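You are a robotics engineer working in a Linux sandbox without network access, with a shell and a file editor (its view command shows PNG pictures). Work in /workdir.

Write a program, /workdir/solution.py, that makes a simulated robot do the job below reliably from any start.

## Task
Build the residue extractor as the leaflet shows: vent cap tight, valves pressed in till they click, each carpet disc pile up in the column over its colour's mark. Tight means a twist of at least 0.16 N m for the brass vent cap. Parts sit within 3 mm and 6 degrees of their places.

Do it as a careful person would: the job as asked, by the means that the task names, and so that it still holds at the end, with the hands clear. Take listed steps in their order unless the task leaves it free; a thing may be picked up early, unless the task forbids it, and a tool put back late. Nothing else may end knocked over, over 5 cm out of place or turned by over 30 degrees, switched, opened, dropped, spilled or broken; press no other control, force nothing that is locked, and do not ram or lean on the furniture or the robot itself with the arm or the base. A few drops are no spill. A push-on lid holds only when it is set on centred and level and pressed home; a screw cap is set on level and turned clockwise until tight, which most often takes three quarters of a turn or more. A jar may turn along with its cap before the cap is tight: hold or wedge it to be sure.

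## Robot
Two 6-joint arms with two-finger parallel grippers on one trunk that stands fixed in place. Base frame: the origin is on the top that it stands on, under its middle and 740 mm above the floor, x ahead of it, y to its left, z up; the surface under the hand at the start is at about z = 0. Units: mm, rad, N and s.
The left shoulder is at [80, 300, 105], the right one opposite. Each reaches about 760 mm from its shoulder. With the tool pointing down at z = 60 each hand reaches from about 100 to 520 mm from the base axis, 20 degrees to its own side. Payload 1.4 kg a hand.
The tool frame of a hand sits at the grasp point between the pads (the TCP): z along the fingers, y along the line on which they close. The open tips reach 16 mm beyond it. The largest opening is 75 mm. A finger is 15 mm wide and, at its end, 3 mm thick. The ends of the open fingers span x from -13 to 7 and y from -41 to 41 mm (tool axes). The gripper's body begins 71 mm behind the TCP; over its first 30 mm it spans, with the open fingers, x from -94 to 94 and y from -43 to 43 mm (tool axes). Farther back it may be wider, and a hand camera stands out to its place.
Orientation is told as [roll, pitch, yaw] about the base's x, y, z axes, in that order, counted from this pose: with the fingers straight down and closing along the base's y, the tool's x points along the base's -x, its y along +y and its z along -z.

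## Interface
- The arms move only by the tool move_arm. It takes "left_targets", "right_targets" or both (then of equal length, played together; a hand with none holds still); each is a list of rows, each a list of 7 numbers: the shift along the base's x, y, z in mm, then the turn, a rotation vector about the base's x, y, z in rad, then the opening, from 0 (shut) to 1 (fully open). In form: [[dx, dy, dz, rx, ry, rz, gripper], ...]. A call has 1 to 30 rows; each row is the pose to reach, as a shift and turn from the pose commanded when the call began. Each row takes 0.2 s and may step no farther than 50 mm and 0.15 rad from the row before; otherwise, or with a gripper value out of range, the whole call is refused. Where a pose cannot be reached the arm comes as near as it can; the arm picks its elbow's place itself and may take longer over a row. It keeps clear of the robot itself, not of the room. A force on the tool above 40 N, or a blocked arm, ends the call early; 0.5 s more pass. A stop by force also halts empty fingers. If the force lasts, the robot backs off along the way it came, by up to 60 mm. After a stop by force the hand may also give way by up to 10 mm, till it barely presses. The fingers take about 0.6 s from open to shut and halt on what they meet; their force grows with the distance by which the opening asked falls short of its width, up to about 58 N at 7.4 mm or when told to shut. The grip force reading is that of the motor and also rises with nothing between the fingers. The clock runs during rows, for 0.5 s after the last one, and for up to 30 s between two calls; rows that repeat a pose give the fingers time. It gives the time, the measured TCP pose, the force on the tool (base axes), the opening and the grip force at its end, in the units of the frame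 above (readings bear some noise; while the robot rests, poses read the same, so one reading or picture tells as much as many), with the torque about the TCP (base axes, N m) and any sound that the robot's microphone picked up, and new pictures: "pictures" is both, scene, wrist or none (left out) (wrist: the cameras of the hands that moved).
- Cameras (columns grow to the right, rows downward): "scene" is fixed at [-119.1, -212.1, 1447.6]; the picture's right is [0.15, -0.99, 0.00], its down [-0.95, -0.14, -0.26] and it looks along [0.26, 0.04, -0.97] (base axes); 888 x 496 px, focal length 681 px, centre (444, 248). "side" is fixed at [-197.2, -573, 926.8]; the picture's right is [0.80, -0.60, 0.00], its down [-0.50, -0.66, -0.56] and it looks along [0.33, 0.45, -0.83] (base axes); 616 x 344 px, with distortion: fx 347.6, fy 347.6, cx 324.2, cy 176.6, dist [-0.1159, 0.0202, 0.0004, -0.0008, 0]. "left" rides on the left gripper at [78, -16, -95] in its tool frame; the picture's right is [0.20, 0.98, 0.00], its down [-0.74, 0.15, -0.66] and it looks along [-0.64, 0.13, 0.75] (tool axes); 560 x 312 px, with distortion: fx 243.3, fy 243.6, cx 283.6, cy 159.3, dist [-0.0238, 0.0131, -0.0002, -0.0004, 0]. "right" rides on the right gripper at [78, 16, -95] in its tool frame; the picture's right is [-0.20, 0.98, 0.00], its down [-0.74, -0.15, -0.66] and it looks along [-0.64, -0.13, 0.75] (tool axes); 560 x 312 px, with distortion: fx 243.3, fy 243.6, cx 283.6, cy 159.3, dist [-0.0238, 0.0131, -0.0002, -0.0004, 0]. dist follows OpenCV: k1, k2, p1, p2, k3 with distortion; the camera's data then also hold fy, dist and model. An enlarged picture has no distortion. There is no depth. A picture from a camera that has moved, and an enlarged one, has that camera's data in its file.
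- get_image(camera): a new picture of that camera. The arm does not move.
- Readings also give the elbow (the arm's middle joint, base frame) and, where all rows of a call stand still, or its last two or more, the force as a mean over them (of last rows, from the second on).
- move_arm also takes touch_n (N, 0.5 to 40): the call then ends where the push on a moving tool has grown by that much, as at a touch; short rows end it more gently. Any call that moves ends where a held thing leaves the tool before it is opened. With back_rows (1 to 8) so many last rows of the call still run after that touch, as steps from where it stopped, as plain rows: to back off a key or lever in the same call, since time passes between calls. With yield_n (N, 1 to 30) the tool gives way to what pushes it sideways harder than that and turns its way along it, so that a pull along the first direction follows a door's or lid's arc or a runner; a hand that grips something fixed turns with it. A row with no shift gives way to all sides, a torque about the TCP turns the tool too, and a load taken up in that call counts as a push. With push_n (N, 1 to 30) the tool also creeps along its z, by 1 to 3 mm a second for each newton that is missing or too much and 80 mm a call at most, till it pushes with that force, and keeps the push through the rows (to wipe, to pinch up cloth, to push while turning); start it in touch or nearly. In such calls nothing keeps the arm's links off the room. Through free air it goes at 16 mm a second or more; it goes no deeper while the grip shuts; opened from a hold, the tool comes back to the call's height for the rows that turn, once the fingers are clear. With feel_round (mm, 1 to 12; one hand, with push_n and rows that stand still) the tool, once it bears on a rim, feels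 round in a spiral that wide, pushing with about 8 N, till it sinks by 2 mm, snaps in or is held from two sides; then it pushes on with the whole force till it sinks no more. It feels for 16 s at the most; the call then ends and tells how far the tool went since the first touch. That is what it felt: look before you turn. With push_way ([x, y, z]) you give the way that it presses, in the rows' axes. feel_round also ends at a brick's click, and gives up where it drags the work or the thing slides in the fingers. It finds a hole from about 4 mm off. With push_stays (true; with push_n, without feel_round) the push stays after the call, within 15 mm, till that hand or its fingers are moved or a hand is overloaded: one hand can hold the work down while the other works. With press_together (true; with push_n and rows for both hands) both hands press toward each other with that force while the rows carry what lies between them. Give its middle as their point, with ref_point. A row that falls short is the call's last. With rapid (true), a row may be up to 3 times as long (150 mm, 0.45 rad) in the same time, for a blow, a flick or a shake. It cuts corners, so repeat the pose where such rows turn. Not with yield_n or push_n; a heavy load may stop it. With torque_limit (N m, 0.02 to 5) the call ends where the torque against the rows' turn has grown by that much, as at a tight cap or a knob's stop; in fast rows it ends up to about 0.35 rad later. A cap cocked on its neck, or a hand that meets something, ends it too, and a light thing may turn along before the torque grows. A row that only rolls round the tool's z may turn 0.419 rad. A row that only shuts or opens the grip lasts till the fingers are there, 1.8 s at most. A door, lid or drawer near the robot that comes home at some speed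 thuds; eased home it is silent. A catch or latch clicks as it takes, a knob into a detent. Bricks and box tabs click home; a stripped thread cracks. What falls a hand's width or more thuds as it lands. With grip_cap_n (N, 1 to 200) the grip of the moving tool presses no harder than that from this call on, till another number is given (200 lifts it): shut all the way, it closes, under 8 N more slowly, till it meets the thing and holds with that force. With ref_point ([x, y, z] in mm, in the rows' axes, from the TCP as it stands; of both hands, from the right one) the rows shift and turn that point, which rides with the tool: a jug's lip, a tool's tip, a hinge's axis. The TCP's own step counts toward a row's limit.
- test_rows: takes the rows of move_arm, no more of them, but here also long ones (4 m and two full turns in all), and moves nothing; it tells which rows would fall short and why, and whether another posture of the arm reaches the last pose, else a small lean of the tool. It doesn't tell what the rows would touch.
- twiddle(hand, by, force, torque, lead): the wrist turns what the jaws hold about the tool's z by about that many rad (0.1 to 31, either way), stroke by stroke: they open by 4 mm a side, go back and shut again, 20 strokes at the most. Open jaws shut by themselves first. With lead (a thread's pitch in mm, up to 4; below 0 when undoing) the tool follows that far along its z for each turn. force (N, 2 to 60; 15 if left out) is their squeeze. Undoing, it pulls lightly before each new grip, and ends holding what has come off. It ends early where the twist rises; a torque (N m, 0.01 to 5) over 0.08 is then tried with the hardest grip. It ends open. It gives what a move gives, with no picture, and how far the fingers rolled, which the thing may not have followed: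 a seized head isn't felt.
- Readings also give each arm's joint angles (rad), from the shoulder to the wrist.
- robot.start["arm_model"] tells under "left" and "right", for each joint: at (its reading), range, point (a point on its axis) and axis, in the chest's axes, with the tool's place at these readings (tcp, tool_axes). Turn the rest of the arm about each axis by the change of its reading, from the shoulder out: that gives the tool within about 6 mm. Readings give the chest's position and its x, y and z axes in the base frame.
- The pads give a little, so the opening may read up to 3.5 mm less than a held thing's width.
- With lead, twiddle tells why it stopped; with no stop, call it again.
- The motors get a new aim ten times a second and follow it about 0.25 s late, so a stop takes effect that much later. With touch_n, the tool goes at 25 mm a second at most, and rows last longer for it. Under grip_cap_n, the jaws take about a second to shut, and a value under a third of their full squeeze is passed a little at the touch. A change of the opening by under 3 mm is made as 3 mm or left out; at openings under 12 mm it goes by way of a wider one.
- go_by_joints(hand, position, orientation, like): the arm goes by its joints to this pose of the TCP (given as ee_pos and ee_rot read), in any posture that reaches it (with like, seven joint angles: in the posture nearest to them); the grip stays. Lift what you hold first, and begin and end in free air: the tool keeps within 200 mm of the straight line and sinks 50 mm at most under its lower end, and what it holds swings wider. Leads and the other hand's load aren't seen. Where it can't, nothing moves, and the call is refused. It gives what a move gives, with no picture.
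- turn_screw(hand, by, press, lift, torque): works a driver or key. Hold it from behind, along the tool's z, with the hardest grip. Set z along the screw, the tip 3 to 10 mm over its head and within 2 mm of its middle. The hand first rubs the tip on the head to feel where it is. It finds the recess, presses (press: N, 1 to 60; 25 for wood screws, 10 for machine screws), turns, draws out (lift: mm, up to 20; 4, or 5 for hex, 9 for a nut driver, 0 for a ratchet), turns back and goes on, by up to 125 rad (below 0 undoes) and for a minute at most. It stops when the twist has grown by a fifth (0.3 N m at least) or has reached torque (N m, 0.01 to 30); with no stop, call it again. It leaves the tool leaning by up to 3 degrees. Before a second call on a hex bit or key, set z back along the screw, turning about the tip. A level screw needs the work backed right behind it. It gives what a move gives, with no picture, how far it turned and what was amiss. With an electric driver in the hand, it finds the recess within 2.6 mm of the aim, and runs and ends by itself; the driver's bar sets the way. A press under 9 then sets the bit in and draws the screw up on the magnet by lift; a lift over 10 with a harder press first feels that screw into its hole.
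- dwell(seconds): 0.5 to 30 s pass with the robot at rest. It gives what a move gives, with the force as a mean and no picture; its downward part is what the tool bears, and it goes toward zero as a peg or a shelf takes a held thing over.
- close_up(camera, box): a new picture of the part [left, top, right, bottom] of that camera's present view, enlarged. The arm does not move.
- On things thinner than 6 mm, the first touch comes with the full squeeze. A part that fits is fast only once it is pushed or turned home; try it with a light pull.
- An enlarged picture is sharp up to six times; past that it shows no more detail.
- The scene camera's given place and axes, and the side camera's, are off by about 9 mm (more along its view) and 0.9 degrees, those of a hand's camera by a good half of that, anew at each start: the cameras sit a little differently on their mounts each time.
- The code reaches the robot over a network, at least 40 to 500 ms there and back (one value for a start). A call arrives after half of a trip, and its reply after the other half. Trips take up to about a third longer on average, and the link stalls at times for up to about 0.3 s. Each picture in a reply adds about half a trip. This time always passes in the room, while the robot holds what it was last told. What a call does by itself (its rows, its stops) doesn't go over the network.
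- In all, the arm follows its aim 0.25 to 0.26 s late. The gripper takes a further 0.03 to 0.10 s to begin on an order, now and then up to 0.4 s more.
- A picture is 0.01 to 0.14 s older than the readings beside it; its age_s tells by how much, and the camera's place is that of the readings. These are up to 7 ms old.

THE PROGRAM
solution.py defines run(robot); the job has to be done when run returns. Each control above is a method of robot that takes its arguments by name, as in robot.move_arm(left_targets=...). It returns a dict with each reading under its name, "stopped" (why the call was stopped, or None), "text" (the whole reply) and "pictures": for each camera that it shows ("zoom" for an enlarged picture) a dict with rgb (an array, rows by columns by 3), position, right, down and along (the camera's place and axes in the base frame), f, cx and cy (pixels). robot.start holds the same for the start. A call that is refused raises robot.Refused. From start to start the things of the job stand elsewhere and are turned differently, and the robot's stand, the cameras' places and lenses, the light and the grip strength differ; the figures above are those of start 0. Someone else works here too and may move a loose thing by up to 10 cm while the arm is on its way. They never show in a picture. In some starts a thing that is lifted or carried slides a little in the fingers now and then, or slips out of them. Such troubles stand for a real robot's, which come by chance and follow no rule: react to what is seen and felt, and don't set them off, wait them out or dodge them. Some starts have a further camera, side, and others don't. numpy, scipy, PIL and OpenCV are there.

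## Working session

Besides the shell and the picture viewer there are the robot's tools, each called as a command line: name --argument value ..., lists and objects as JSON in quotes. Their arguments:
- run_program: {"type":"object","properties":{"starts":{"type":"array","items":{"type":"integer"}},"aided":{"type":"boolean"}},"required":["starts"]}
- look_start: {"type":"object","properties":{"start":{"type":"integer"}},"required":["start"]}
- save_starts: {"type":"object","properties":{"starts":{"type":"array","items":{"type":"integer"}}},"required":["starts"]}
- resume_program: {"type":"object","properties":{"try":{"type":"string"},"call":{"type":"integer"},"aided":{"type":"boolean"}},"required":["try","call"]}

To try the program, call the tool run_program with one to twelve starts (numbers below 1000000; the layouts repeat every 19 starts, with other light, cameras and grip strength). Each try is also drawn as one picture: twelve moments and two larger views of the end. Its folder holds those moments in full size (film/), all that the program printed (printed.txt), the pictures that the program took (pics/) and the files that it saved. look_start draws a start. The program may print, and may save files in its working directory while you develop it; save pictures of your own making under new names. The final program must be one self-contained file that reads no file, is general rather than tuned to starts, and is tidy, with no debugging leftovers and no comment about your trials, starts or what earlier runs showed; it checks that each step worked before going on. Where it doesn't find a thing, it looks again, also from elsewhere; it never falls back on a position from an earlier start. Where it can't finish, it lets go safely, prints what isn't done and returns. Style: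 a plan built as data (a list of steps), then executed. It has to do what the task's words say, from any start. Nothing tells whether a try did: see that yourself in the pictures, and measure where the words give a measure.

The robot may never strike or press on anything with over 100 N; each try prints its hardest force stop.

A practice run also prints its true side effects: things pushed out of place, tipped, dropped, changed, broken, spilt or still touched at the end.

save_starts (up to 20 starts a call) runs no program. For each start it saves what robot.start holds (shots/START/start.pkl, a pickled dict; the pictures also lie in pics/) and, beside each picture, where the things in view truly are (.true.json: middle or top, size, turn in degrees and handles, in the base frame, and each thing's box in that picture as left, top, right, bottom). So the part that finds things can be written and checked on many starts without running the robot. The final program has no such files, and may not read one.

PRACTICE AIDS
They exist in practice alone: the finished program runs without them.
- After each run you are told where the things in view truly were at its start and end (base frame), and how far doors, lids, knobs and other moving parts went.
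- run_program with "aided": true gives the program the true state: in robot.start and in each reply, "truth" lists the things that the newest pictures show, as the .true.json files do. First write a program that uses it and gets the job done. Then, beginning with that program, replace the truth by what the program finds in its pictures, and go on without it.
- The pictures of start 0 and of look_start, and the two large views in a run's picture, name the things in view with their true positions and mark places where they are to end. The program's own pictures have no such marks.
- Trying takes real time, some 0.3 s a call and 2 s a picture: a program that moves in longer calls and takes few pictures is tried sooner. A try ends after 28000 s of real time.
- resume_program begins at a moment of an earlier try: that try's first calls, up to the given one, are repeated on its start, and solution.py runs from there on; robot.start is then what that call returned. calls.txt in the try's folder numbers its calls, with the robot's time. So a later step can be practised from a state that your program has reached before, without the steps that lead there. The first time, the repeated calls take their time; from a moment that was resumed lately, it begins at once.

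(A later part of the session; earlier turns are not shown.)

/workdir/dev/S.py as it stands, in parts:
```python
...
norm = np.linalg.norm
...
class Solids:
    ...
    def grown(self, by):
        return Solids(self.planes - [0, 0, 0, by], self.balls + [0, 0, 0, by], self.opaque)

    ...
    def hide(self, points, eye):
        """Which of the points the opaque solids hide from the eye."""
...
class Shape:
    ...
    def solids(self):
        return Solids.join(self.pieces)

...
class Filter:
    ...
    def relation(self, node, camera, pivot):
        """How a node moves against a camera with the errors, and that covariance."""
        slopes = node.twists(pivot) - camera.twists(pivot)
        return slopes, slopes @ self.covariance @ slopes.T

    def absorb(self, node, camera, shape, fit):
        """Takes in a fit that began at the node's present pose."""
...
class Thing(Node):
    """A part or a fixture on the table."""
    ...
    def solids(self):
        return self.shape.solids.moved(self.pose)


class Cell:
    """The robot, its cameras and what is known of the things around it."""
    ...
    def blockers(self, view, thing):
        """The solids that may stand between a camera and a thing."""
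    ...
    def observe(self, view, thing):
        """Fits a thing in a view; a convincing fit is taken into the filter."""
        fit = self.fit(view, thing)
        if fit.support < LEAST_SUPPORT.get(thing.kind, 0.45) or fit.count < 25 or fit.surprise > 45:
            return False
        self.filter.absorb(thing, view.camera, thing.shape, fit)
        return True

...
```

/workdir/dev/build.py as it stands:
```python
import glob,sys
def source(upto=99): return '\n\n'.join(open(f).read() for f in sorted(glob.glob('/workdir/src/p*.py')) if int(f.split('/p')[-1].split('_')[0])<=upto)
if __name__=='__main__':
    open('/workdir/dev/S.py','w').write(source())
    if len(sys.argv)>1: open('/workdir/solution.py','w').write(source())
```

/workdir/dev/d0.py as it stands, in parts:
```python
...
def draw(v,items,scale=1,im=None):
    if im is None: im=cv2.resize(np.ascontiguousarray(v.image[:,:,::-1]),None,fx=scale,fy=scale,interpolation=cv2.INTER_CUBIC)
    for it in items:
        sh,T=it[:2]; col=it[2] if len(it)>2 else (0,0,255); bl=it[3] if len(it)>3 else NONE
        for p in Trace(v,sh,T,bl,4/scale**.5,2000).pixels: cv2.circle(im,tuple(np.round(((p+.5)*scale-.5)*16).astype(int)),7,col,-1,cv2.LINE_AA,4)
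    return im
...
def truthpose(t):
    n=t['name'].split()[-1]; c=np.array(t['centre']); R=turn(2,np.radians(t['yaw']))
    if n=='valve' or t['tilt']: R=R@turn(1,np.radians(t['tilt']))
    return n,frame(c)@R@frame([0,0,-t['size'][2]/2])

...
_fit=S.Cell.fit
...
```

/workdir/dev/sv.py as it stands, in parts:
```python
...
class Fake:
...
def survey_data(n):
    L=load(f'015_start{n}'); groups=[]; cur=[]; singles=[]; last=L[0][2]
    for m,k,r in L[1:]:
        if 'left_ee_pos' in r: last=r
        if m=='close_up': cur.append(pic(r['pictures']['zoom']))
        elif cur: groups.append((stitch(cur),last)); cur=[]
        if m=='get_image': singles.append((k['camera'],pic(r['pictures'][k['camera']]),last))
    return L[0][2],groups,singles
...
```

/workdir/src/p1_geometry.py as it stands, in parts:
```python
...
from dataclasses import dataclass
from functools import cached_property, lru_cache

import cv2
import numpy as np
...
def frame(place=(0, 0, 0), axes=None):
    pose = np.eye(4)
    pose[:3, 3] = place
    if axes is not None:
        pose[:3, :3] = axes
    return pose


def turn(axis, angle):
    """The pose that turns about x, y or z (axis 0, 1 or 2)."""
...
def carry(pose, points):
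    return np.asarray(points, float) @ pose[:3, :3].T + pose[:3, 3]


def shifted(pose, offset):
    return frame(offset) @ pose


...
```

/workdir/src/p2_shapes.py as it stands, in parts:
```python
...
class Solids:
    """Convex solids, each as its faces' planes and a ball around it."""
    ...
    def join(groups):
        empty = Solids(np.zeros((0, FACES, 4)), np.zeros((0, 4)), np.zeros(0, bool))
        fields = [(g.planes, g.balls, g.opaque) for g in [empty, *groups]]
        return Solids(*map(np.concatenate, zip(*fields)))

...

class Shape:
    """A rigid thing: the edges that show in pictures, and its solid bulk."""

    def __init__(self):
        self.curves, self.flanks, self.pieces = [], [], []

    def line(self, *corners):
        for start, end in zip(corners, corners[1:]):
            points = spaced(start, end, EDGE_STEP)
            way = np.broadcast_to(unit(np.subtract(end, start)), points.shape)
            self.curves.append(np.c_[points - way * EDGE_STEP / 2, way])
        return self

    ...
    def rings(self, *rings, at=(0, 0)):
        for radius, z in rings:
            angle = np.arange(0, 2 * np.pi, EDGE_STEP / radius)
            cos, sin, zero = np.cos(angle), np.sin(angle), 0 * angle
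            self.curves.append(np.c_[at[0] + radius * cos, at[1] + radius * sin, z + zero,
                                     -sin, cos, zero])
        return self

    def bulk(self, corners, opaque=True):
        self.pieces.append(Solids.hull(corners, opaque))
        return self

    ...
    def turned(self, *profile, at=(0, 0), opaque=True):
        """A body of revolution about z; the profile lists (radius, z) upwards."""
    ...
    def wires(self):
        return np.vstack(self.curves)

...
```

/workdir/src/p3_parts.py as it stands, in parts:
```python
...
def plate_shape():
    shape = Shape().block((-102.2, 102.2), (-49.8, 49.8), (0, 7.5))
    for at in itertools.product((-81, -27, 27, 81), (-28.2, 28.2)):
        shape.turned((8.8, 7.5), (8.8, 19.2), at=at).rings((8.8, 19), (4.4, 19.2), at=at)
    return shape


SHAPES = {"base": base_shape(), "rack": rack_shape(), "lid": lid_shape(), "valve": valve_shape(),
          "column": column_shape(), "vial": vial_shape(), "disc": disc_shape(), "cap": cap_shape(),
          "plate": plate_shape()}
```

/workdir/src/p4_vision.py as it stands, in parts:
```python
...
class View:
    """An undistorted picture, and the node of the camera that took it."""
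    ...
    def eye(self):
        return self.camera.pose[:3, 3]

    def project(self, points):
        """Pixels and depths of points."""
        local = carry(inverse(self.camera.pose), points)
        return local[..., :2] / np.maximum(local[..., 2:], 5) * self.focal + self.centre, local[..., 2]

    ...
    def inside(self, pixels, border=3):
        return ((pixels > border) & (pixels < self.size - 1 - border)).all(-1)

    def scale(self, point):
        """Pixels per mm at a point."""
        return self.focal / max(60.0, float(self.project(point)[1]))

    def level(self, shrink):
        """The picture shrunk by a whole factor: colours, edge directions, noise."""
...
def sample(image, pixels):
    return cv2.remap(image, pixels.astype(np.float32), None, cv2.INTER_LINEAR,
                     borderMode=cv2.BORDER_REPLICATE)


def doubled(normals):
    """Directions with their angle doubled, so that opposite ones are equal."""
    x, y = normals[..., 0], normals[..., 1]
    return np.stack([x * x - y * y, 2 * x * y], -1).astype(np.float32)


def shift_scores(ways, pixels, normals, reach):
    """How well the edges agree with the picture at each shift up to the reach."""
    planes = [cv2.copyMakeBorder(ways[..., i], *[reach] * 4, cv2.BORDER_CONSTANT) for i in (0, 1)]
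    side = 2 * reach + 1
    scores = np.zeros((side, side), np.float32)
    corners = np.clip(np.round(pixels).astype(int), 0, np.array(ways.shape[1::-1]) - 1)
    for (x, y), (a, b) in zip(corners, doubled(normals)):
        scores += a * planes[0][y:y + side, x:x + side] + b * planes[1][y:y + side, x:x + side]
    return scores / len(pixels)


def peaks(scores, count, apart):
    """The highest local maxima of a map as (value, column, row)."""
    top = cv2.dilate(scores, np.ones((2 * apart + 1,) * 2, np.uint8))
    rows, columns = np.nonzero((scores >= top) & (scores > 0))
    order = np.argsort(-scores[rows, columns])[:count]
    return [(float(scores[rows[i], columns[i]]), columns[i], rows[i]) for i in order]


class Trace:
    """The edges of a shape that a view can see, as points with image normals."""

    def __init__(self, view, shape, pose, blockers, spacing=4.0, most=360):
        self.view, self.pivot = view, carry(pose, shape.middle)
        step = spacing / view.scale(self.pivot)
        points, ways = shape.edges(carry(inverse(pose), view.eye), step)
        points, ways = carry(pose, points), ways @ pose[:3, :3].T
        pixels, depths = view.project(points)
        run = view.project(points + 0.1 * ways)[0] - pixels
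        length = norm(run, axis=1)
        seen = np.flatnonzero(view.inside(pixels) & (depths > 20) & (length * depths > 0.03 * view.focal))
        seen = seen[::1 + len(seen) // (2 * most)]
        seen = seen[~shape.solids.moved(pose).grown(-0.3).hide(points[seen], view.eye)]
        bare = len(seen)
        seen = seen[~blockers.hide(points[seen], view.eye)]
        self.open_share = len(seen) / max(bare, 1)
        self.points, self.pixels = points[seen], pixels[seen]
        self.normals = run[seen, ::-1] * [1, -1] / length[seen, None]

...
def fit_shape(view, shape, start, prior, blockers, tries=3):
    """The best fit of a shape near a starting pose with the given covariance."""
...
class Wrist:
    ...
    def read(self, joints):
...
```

View /workdir/v/m3_0.png

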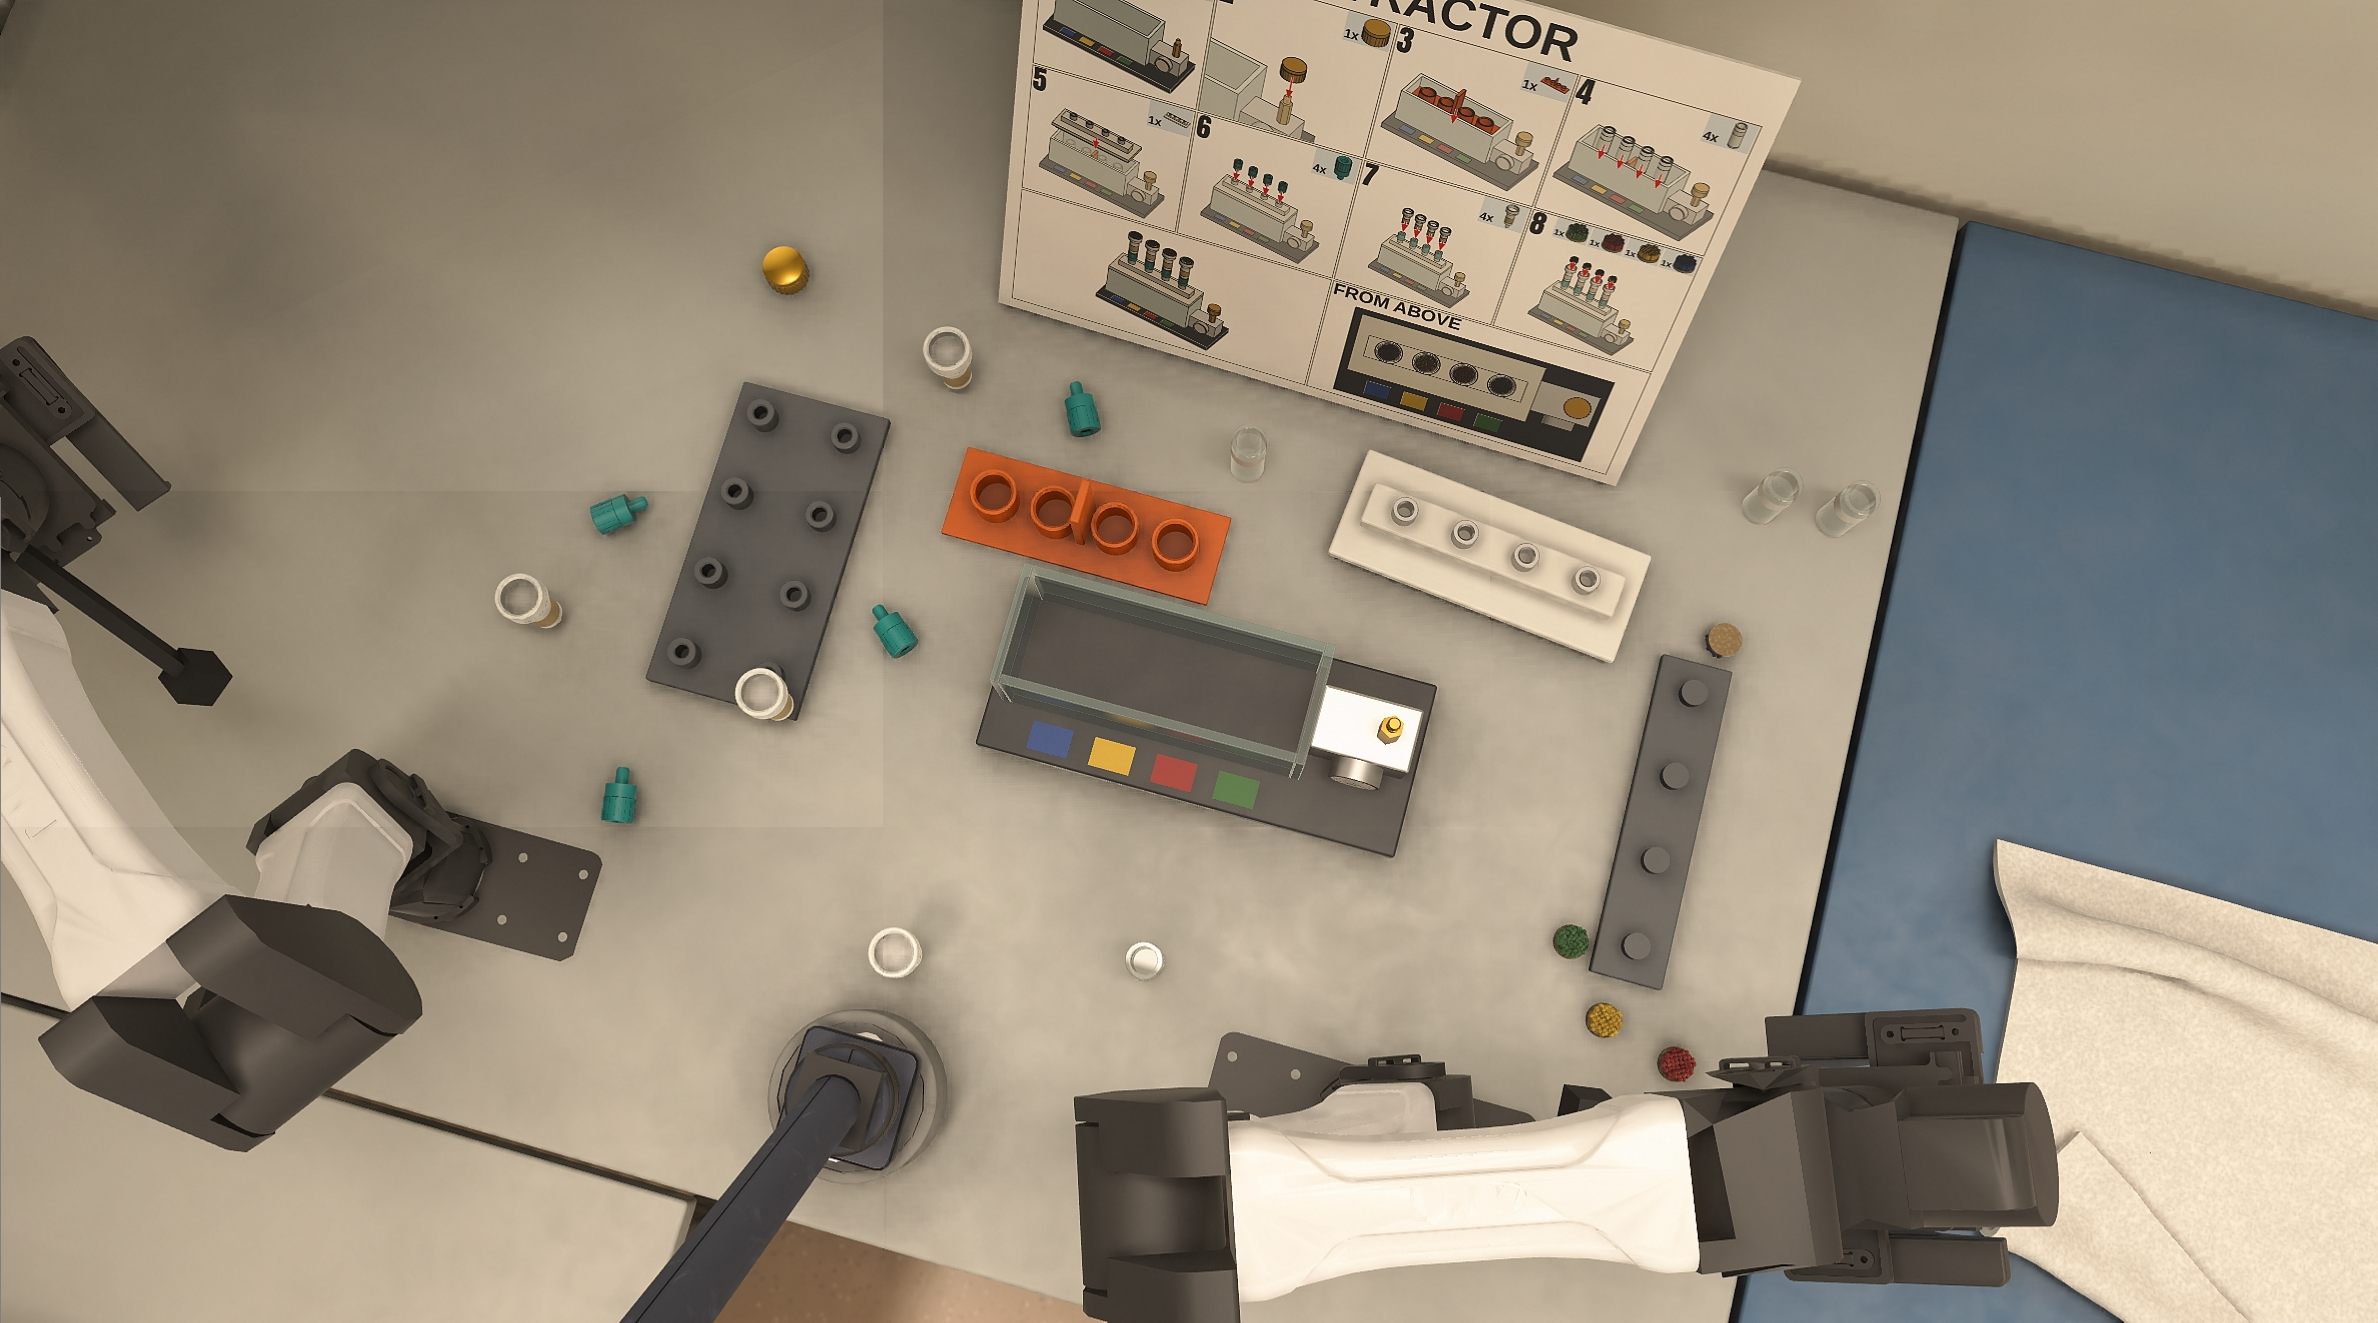

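```bash
cd /workdir/dev; python - <<E
import cv2,numpy as np
ims=[cv2.imread(f'/workdir/v/m{n}_0.png') for n in (1,2,4,5,6,7,8,9,10)]
print([i.shape for i in ims])
def f(i): 
    k=min(660/i.shape[1],420/i.shape[0]); j=cv2.resize(i,None,fx=k,fy=k,interpolation=cv2.INTER_AREA); o=np.zeros((420,660,3),np.uint8); o[:j.shape[0],:j.shape[1]]=j; return o
cv2.imwrite('/workdir/v/a.png',np.vstack([np.hstack([f(i) for i in ims[k:k+3]]) for k in (0,3,6)]))
E
```

```text
[(1670, 2652, 3), (1475, 2651, 3), (1505, 2652, 3), (1793, 2527, 3), (1593, 2723, 3), (1384, 2208, 3), (1341, 2630, 3), (1544, 2652, 3), (1804, 1770, 3)]
```

View /workdir/v/a.png

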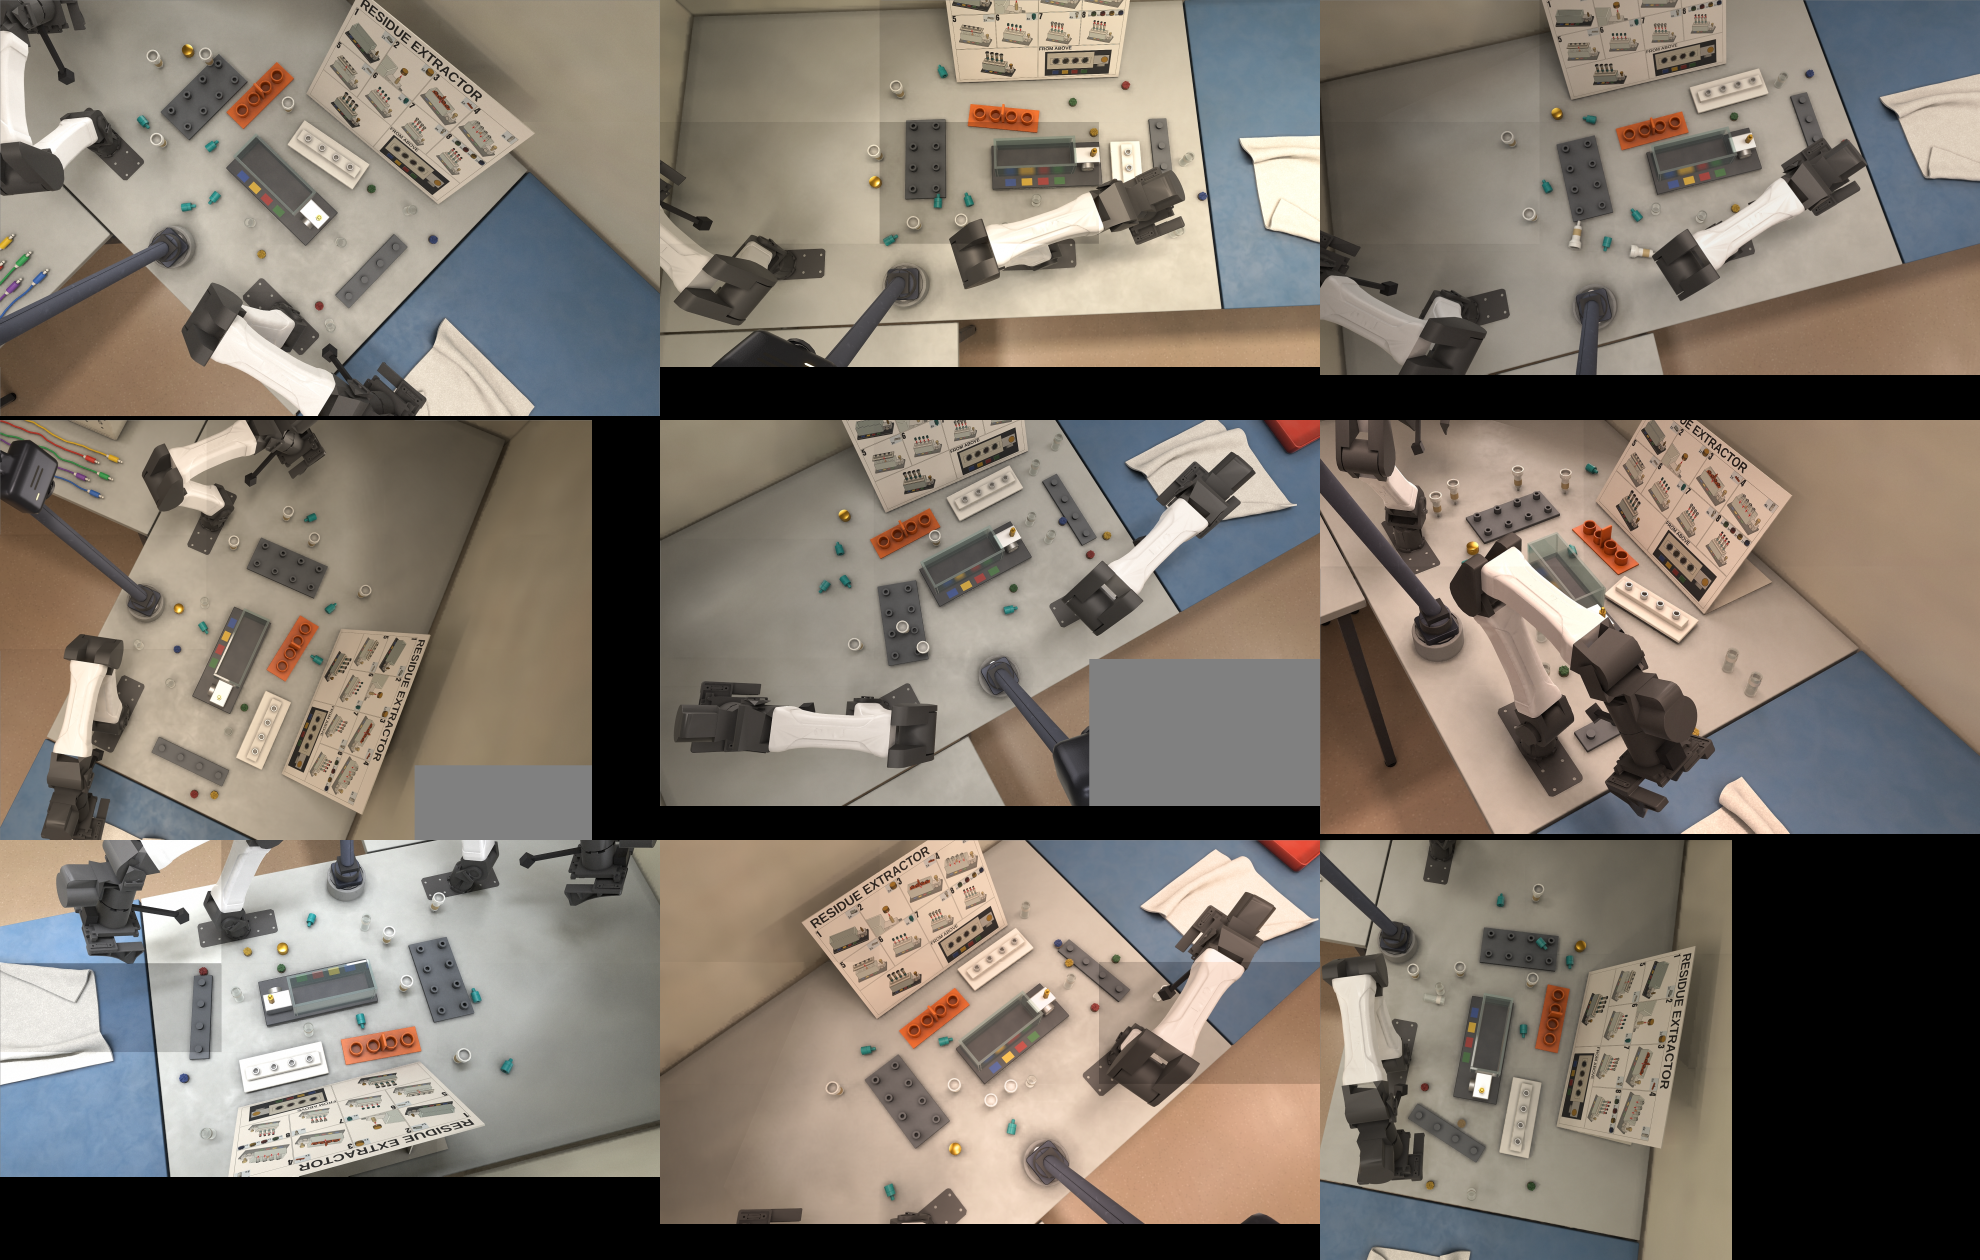

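```bash
cd /workdir; python - <<'E'
s=open('src/p3_parts.py').read()
s=s.replace('''SHAPES = {"base"''','''def strip_shape():
    shape = Shape().block((-107.5, 107.5), (-23.5, 23.5), (0, 7.5))
    for x in (-84.7, -28.2, 28.2, 84.7):
        shape.turned((8.5, 7.5), (8.5, 14), at=(x, 0)).rings((8.5, 14), at=(x, 0))
    return shape


def leaflet_shape():
    """A board that leans back from its lower edge, with all that may be behind it."""
    def on_board(*spots):
        return [(v / 2, -u, v * math.sqrt(0.75)) for u, v in spots]
    shape = Shape().line(*on_board((-214, 96), (-214, 0), (214, 0), (214, 96)))
    shape.line(*on_board((17, 11), (184, 11), (184, 80), (17, 80), (17, 11)))
    shape.line(*on_board((-203, 96), (203, 96))).line(*on_board((0, 7), (0, 96)))
    return shape.bulk([(x, y, z) for x, z in ((1, 0), (153, 264), (165, 264), (165, 0)) for y in (-215, 215)])


SHAPES = {"base"''').replace('''"plate": plate_shape()}''','''"plate": plate_shape(), "strip": strip_shape(), "leaflet": leaflet_shape()}''')
open('src/p3_parts.py','w').write(s)
E
cat > src/p6_search.py <<'E'
# --------------------------------------------------------- searching a picture

RESTING_TILTS = {"valve": (90, 0, 180), "column": (0, 82, 180), "vial": (0, 90),
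                 "disc": (0, 180, 90), "cap": (0, 180, 90)}


def resting(kind, tilt, yaw=0.0):
    """The pose of a part that rests on the table with its middle over the origin."""
    shape, pose = SHAPES[kind], turn(2, yaw) @ turn(1, math.radians(tilt))
    x, y, _ = carry(pose, shape.middle)
    return shifted(pose, (-x, -y, -carry(pose, shape.wires[:, :3])[:, 2].min()))


def overhead(view, spots, height, grain):
    """The view as if its camera looked straight down: a shift on the table is one in it."""
    low, high = spots[:, :2].min(0), spots[:, :2].max(0)
    size = ((high - low) / grain).astype(int) + 1
    flat = np.mgrid[:size[0], :size[1]].T * grain * [1, -1] + [low[0], high[1]]
    pixels, depths = view.project(np.dstack([flat, np.full(flat.shape[:2], height)]))
    source = cv2.GaussianBlur(view.image, (0, 0), 0.4 * grain * view.scale(spots.mean(0)))
    centre = (view.eye[:2] - flat[0, 0]) * [1, -1] / grain + 0.5
    top = View({"rgb": sample(source, pixels), "f": (view.eye[2] - height) / grain, "cx": centre[0], "cy": centre[1]},
               SimpleNamespace(pose=frame(view.eye, np.diag([1.0, -1.0, -1.0]))))
    top.level(1)[1][~view.inside(pixels) | (depths < 20)] = 0
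    return top


def likely_poses(view, kind, spots, count):
    """Resting poses near the spots at which the part's edges match best."""
    shape, found = SHAPES[kind], []
    grain = float(np.clip(shape.radius / 36, 0.8, 4))
    border = shape.radius * 1.6 + 25
    for tilt in RESTING_TILTS.get(kind, (0,)):
        height = carry(resting(kind, tilt), shape.middle)[2]
        top = overhead(view, np.vstack([spots - border, spots + border]), height, grain)
        reach = float(np.clip(1.3 * grain * (view.eye[2] - height) / height, 16, 150))
        circle = np.pi if kind in ("rack", "lid", "plate", "strip") else 2 * np.pi
        upright = kind in RESTING_TILTS and tilt % 180 == 0
        yaws = np.linspace(0, circle, 1 if upright else int(circle * shape.radius / grain / 4), endpoint=False)
        rests = [resting(kind, tilt, yaw) for yaw in yaws]
        steps = int(reach / grain) + 2
        origin = spots.min(0) + reach - 10
        for block in np.unique(np.round((spots - origin) / reach / 2), axis=0):
            place = (origin + block * reach * 2) * [1, 1, 0]
            maps = []
            for rest in rests:
                trace = Trace(top, shape, shifted(rest, place), NOTHING, 3.0, 70, cropped=False)
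                maps.append(shift_scores(top.level(1)[1], trace.pixels, trace.normals, steps))
            for value, x, y in peaks(np.max(maps, axis=0), count, 6):
                rest = rests[int(np.argmax([scores[y, x] for scores in maps]))]
                found.append((value, shifted(rest, place + np.array([x - steps, steps - y, 0]) * grain)))
    return found
E
python - <<'E'
import re
s=open('/workdir/src/p1_geometry.py').read()
s=s.replace("from functools import cached_property, lru_cache\n","from functools import cached_property, lru_cache\nfrom types import SimpleNamespace\n")
open('/workdir/src/p1_geometry.py','w').write(s)
s=open('/workdir/src/p2_shapes.py').read()
s=s.replace("class Shape:","NOTHING = Solids.join([])\n\n\nclass Shape:")
open('/workdir/src/p2_shapes.py','w').write(s)
s=open('/workdir/src/p4_vision.py').read()
s=s.replace("spacing=4.0, most=360):","spacing=4.0, most=360, cropped=True):")
s=s.replace("""        seen = np.flatnonzero(view.inside(pixels) & (depths > 20) & (length * depths > 0.03 * view.focal))
""","""        framed = view.inside(pixels) if cropped else True
        seen = np.flatnonzero(framed & (depths > 20) & (length * depths > 0.03 * view.focal))
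""")
old=s[s.index("def shift_scores"):s.index("def peaks")]
new='''def shift_scores(ways, pixels, normals, reach):
    """How well the edges agree with the picture at each shift up to the reach."""
    side, corners = 2 * reach + 1, np.round(pixels).astype(int) - reach
    scores = np.zeros((side, side), np.float32)
    if len(pixels):
        low = corners.min(0)
        size = (corners.max(0) - low + side).tolist()
        window = cv2.warpAffine(ways, np.c_[np.eye(2), -low], size, flags=cv2.INTER_NEAREST)
        first, second = cv2.split(window)
        for (x, y), (a, b) in zip((corners - low).tolist(), (doubled(normals) / len(pixels)).tolist()):
            scores += a * first[y:y + side, x:x + side] + b * second[y:y + side, x:x + side]
    return scores


'''
s=s.replace(old,new)
open('/workdir/src/p4_vision.py','w').write(s)
E
cd dev; python build.py; cat > t30.py <<'E'
from sv import *
import sys
TABLE=np.array([(x,y,0) for x in range(-40,800,20) for y in range(-900,620,20) if min(math.hypot(x-60,y-300*s) for s in (1,-1))<720],float)
for n in map(int,sys.argv[1:]):
    st,g,s=survey_data(n); c=Cell(Fake(st))
    for h in c.hands: h.read(g[0][1])
    v=View([x for x in s if x[0]=='scene'][0][1],c.lenses['scene'].camera); spots=TABLE[v.inside(v.project(TABLE)[0])]
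    im=None
    for kind in ('base','rack','lid','plate','strip','leaflet'):
        t0=time.time(); f=sorted(likely_poses(v,kind,spots,3),key=lambda x:-x[0]); t1=time.time()
        out=[]
        for val,p in f[:8]:
            fit=fit_shape(v,SHAPES[kind],p,np.diag(np.square([4,4,10,.015,.015,.04])),c.blockers(v,None),1)
            out.append((fit.support,val,fit.pose,fit.count))
        out.sort(key=lambda x:-x[0]); print(n,kind,f'{t1-t0:.1f}s {time.time()-t1:.1f}s',[(round(a,2),round(b,2),n_,p[:2,3].round().tolist()) for a,b,p,n_ in out[:4]])
        im=draw(v,[(SHAPES[kind],out[0][2])],1.5,im)
    cv2.imwrite(f'/workdir/v/b{n}.png',im)
E
python t30.py 1 3 7
```

```text
1 base 1.4s 0.1s [(0.82, 0.67, 385, [297.0, -60.0]), (0.53, 0.49, 394, [298.0, -129.0]), (0.35, 0.51, 401, [429.0, -109.0]), (0.33, 0.43, 147, [64.0, -307.0])]
1 rack 0.9s 0.1s [(0.69, 0.56, 237, [418.0, 119.0]), (0.39, 0.52, 215, [241.0, -58.0]), (0.36, 0.45, 214, [241.0, -16.0]), (0.36, 0.42, 210, [434.0, -101.0])]
1 lid 0.6s 0.1s [(0.76, 0.55, 213, [430.0, -109.0]), (0.52, 0.39, 205, [440.0, -148.0]), (0.48, 0.49, 240, [564.0, -270.0]), (0.46, 0.44, 252, [561.0, -285.0])]
1 plate 0.7s 0.1s [(0.62, 0.37, 63, [52.0, -304.0]), (0.61, 0.35, 63, [52.0, -304.0]), (0.55, 0.52, 223, [315.0, 212.0]), (0.46, 0.38, 188, [280.0, -125.0])]
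1 strip 0.5s 0.1s [(0.83, 0.7, 120, [303.0, -386.0]), (0.51, 0.57, 120, [370.0, -114.0]), (0.5, 0.49, 129, [562.0, -275.0]), (0.5, 0.49, 133, [319.0, 195.0])]
1 leaflet 2.0s 0.1s [(0.67, 0.97, 150, [843.0, -389.0]), (0.57, 0.98, 150, [847.0, -449.0]), (0.33, 0.97, 48, [836.0, 79.0]), (0.32, 0.97, 110, [770.0, -21.0])]
3 base 1.3s 0.1s [(0.73, 0.7, 491, [293.0, -123.0]), (0.39, 0.5, 562, [418.0, -296.0]), (0.35, 0.44, 548, [506.0, -275.0]), (0.26, 0.49, 525, [400.0, -295.0])]
3 rack 0.7s 0.1s [(0.78, 0.68, 244, [381.0, -48.0]), (0.51, 0.47, 251, [380.0, -9.0]), (0.44, 0.36, 300, [531.0, -269.0]), (0.39, 0.5, 274, [416.0, -294.0])]
3 lid 0.6s 0.1s [(0.79, 0.7, 280, [426.0, -302.0]), (0.79, 0.5, 280, [426.0, -302.0]), (0.38, 0.54, 294, [526.0, -261.0]), (0.37, 0.56, 263, [239.0, -127.0])]
3 plate 0.6s 0.1s [(0.61, 0.5, 262, [317.0, 143.0]), (0.46, 0.39, 232, [275.0, -110.0]), (0.45, 0.38, 218, [273.0, -184.0]), (0.39, 0.37, 218, [274.0, -152.0])]
3 strip 0.5s 0.1s [(0.69, 0.64, 141, [247.0, -126.0]), (0.69, 0.61, 141, [247.0, -126.0]), (0.68, 0.59, 153, [292.0, -441.0]), (0.65, 0.54, 150, [246.0, -178.0])]
3 leaflet 1.7s 0.0s [(0.07, 0.92, 66, [93.0, 487.0]), (0.05, 0.91, 192, [638.0, 203.0]), (0.04, 0.86, 202, [349.0, 514.0]), (0.0, 0.98, 0, [120.0, 604.0])]
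7 base 1.5s 0.1s [(0.31, 0.41, 405, [617.0, -58.0]), (0.31, 0.38, 443, [453.0, -123.0]), (0.3, 0.39, 295, [-18.0, 263.0]), (0.26, 0.4, 276, [-16.0, 230.0])]
7 rack 0.7s 0.1s [(0.68, 0.62, 193, [483.0, 96.0]), (0.36, 0.38, 191, [680.0, -28.0]), (0.35, 0.38, 191, [682.0, -26.0]), (0.33, 0.4, 225, [467.0, -121.0])]
7 lid 0.5s 0.1s [(0.71, 0.57, 232, [458.0, -116.0]), (0.37, 0.45, 224, [601.0, -68.0]), (0.31, 0.45, 217, [411.0, 93.0]), (0.31, 0.42, 215, [476.0, 98.0])]
7 plate 0.6s 0.1s [(0.59, 0.5, 199, [349.0, 298.0]), (0.39, 0.33, 199, [406.0, 301.0]), (0.33, 0.32, 150, [-7.0, 488.0]), (0.33, 0.34, 215, [384.0, 86.0])]
7 strip 0.5s 0.1s [(0.71, 0.5, 62, [30.0, 356.0]), (0.65, 0.52, 72, [24.0, 411.0]), (0.61, 0.53, 75, [21.0, 439.0]), (0.55, 0.53, 123, [348.0, 268.0])]
7 leaflet 1.8s 0.0s [(0.52, 0.99, 13, [708.0, -495.0]), (0.5, 0.99, 13, [732.0, -495.0]), (0.32, 0.99, 27, [282.0, -374.0]), (0.0, 0.99, 0, [341.0, 207.0])]
```

```bash
cd /workdir; python - <<'E'
s=open('src/p6_search.py').read()
s=s.replace("""                maps.append(shift_scores(top.level(1)[1], trace.pixels, trace.normals, steps))
""","""                scores = shift_scores(top.level(1)[1], trace.pixels, trace.normals, steps)
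                maps.append(scores * min(1, len(trace) / 35))
""")
open('src/p6_search.py','w').write(s)
E
cd dev; python build.py; cat > t31.py <<'E'
from sv import *
import sys
def ring(r,zs):
    a=np.arange(0,6.28,.2); return np.array([(r*np.cos(x),r*np.sin(x),z,np.cos(x),np.sin(x),0) for x in a for z in zs])
def face(r,z,s,r0=0):
    return np.array([(x,y,z,0,0,s) for x in np.linspace(-r,r,13) for y in np.linspace(-r,r,13) if r0<=np.hypot(x,y)<=r])
P={'valve':{'b':ring(9.5,range(14,32,3))},'disc':{'top':face(7,12.6,1),'fl':ring(9.6,(5,7,9,11)),'back':face(8,0,-1)},'column':{'band':ring(9.5,range(24,36,3)),'rim':face(13.8,66.5,1,11.8),'cup':ring(14.4,(58,61,64))},'vial':{'band':ring(11,(38,41,44)),'low':ring(11,range(8,30,4))},
 'cap':{'top':face(11,16.6,1),'fl':ring(13.7,(3,6,9,12))}}
rows=[]
for n in range(1,11):
    st,g,s=survey_data(n); c=Cell(Fake(st)); cam=c.lenses['scene'].camera
    for gi in (0,1):
      for h in c.hands: h.read(g[gi][1])
      v=View(g[gi][0],cam)
      T=np.array([(x,y,0) for x in range(100,500,20) for y in range(-400,400,20)],float); px=v.project(T)[0]; col=sample(v.smooth,px[None])[0][v.inside(px)&~c.blockers(v,None).hide(T,v.eye)]
      white=np.median(col/col.mean(1,keepdims=True),0)
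      if gi==0:
        for t in st['truth']:
            k,p=truthpose(t); th=Thing(c.filter,k,p,[1,1,.5,.02,.02,.03],t['name'].split()[0]); th.t=t; c.things.append(th)
      for th in c.things:
        ok=c.observe(v,th) if 0 else None
        f=S._fit(c,v,th) if 0 else fit_shape(v,th.shape,th.pose,c.filter.relation(th,cam,th.centre)[1],c.blockers(v,th))
        if f.support<.3 or f.count<25: continue
        c.filter.absorb(th,cam,th.shape,f)
        for name,pts in P.get(th.kind,{}).items():
            w=carry(f.pose,pts[:,:3]); nn=pts[:,3:]@f.pose[:3,:3].T; to=v.eye-w; m=(nn*to).sum(1)/norm(to,axis=1)>.3; w=(w+nn*.5)[m]
            if len(w)<8: continue
            w=w[~Solids.join([th.solids.grown(-.3),c.blockers(v,th)]).hide(w,v.eye)]
            if len(w)<8: continue
            cc=sample(v.smooth,v.project(w)[0][None])[0]/white; md=np.median(cc,0)
            x,y=v.project(th.centre)[0].astype(int); bg=np.median(v.smooth[max(0,y-60):y+60,max(0,x-60):x+60].reshape(-1,3)/white,0)
            hsv=cv2.cvtColor((md/255).astype(np.float32)[None,None],cv2.COLOR_RGB2HSV)[0,0]
            rows.append((th.kind,th.colour if th.kind=='disc' and name!='back' else '',name,n,th.t['tilt'],round(float(hsv[0])),round(float(hsv[1]),2),round(float(md.max()/bg.mean()),2),round(f.support,2)))
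import collections
G=collections.defaultdict(list)
for r in rows: G[r[:3]].append(r[3:])
for k,vv in sorted(G.items()):
    a=np.array(vv); print(k,len(a),*[f'{nm} {np.percentile(a[:,i],[0,5,50,95,100]).round(2)}' for i,nm in ((2,'h'),(3,'s'),(4,'v'),(5,'sup'))])
E
python t31.py
```

```text
('column', '', 'band') 50 h [11. 34. 38. 40. 41.] s [0.04 0.31 0.34 0.37 0.38] v [0.51 0.59 0.72 0.85 1.02] sup [0.35 0.66 0.77 0.81 0.82]
('column', '', 'cup') 49 h [ 13.   24.2  42.   73.8 184. ] s [0.01 0.01 0.03 0.06 0.07] v [0.7  0.89 1.04 1.2  1.38] sup [0.35 0.66 0.77 0.81 0.82]
('column', '', 'rim') 71 h [ 24.   31.  219.  315.5 358. ] s [0.   0.   0.02 0.12 0.13] v [1.19 1.25 1.38 1.72 2.55] sup [0.35 0.66 0.78 0.88 0.89]
('disc', '', 'back') 4 h [35.  35.  35.5 36.  36. ] s [0.35 0.35 0.36 0.36 0.36] v [0.84 0.84 0.84 0.88 0.88] sup [0.79 0.79 0.84 0.92 0.92]
('disc', 'blue', 'fl') 9 h [  9.   97.  231.  267.6 288. ] s [0.06 0.07 0.22 0.31 0.33] v [0.34 0.34 0.39 0.41 0.41] sup [0.6  0.62 0.68 0.79 0.79]
('disc', 'blue', 'top') 13 h [226.  226.6 227.  229.  229. ] s [0.44 0.45 0.49 0.5  0.51] v [0.59 0.59 0.61 0.71 0.78] sup [0.56 0.58 0.69 0.78 0.79]
('disc', 'green', 'fl') 8 h [ 89.    89.35  93.5   99.65 100.  ] s [0.22 0.22 0.25 0.29 0.29] v [0.3  0.3  0.36 0.41 0.41] sup [0.62 0.62 0.7  0.77 0.77]
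('disc', 'green', 'top') 18 h [115.   115.85 118.   121.3  123.  ] s [0.27 0.28 0.3  0.32 0.32] v [0.44 0.44 0.51 0.56 0.57] sup [0.62 0.62 0.76 0.82 0.82]
('disc', 'red', 'fl') 8 h [  1.     1.7    6.   235.15 358.  ] s [0.33 0.35 0.4  0.45 0.45] v [0.36 0.36 0.42 0.5  0.5 ] sup [0.54 0.55 0.7  0.72 0.72]
('disc', 'red', 'top') 16 h [  1.    1.    1.   91.5 360. ] s [0.52 0.52 0.55 0.56 0.57] v [0.61 0.62 0.66 0.8  1.07] sup [0.54 0.54 0.72 0.82 0.83]
('disc', 'yellow', 'fl') 5 h [39.  39.2 40.  42.  42. ] s [0.48 0.48 0.51 0.54 0.54] v [0.48 0.48 0.49 0.61 0.62] sup [0.58 0.6  0.7  0.72 0.72]
('disc', 'yellow', 'top') 14 h [41.   41.65 42.   43.   43.  ] s [0.62 0.63 0.66 0.67 0.67] v [0.82 0.83 0.88 1.01 1.15] sup [0.58 0.58 0.77 0.83 0.84]
('valve', '', 'b') 34 h [180. 180. 182. 183. 183.] s [0.53 0.53 0.6  0.66 0.67] v [0.72 0.73 0.78 0.88 0.9 ] sup [0.45 0.53 0.66 0.72 0.74]
('vial', '', 'band') 28 h [ 30.   36.   40.5  50.6 309. ] s [0.02 0.03 0.05 0.08 0.08] v [0.53 0.71 0.86 0.94 0.98] sup [0.45 0.48 0.59 0.66 0.7 ]
('vial', '', 'low') 28 h [ 77.   77.7 130.  274.5 342. ] s [0.01 0.01 0.02 0.03 0.03] v [0.46 0.65 0.84 0.9  0.96] sup [0.45 0.48 0.59 0.66 0.7 ]
```

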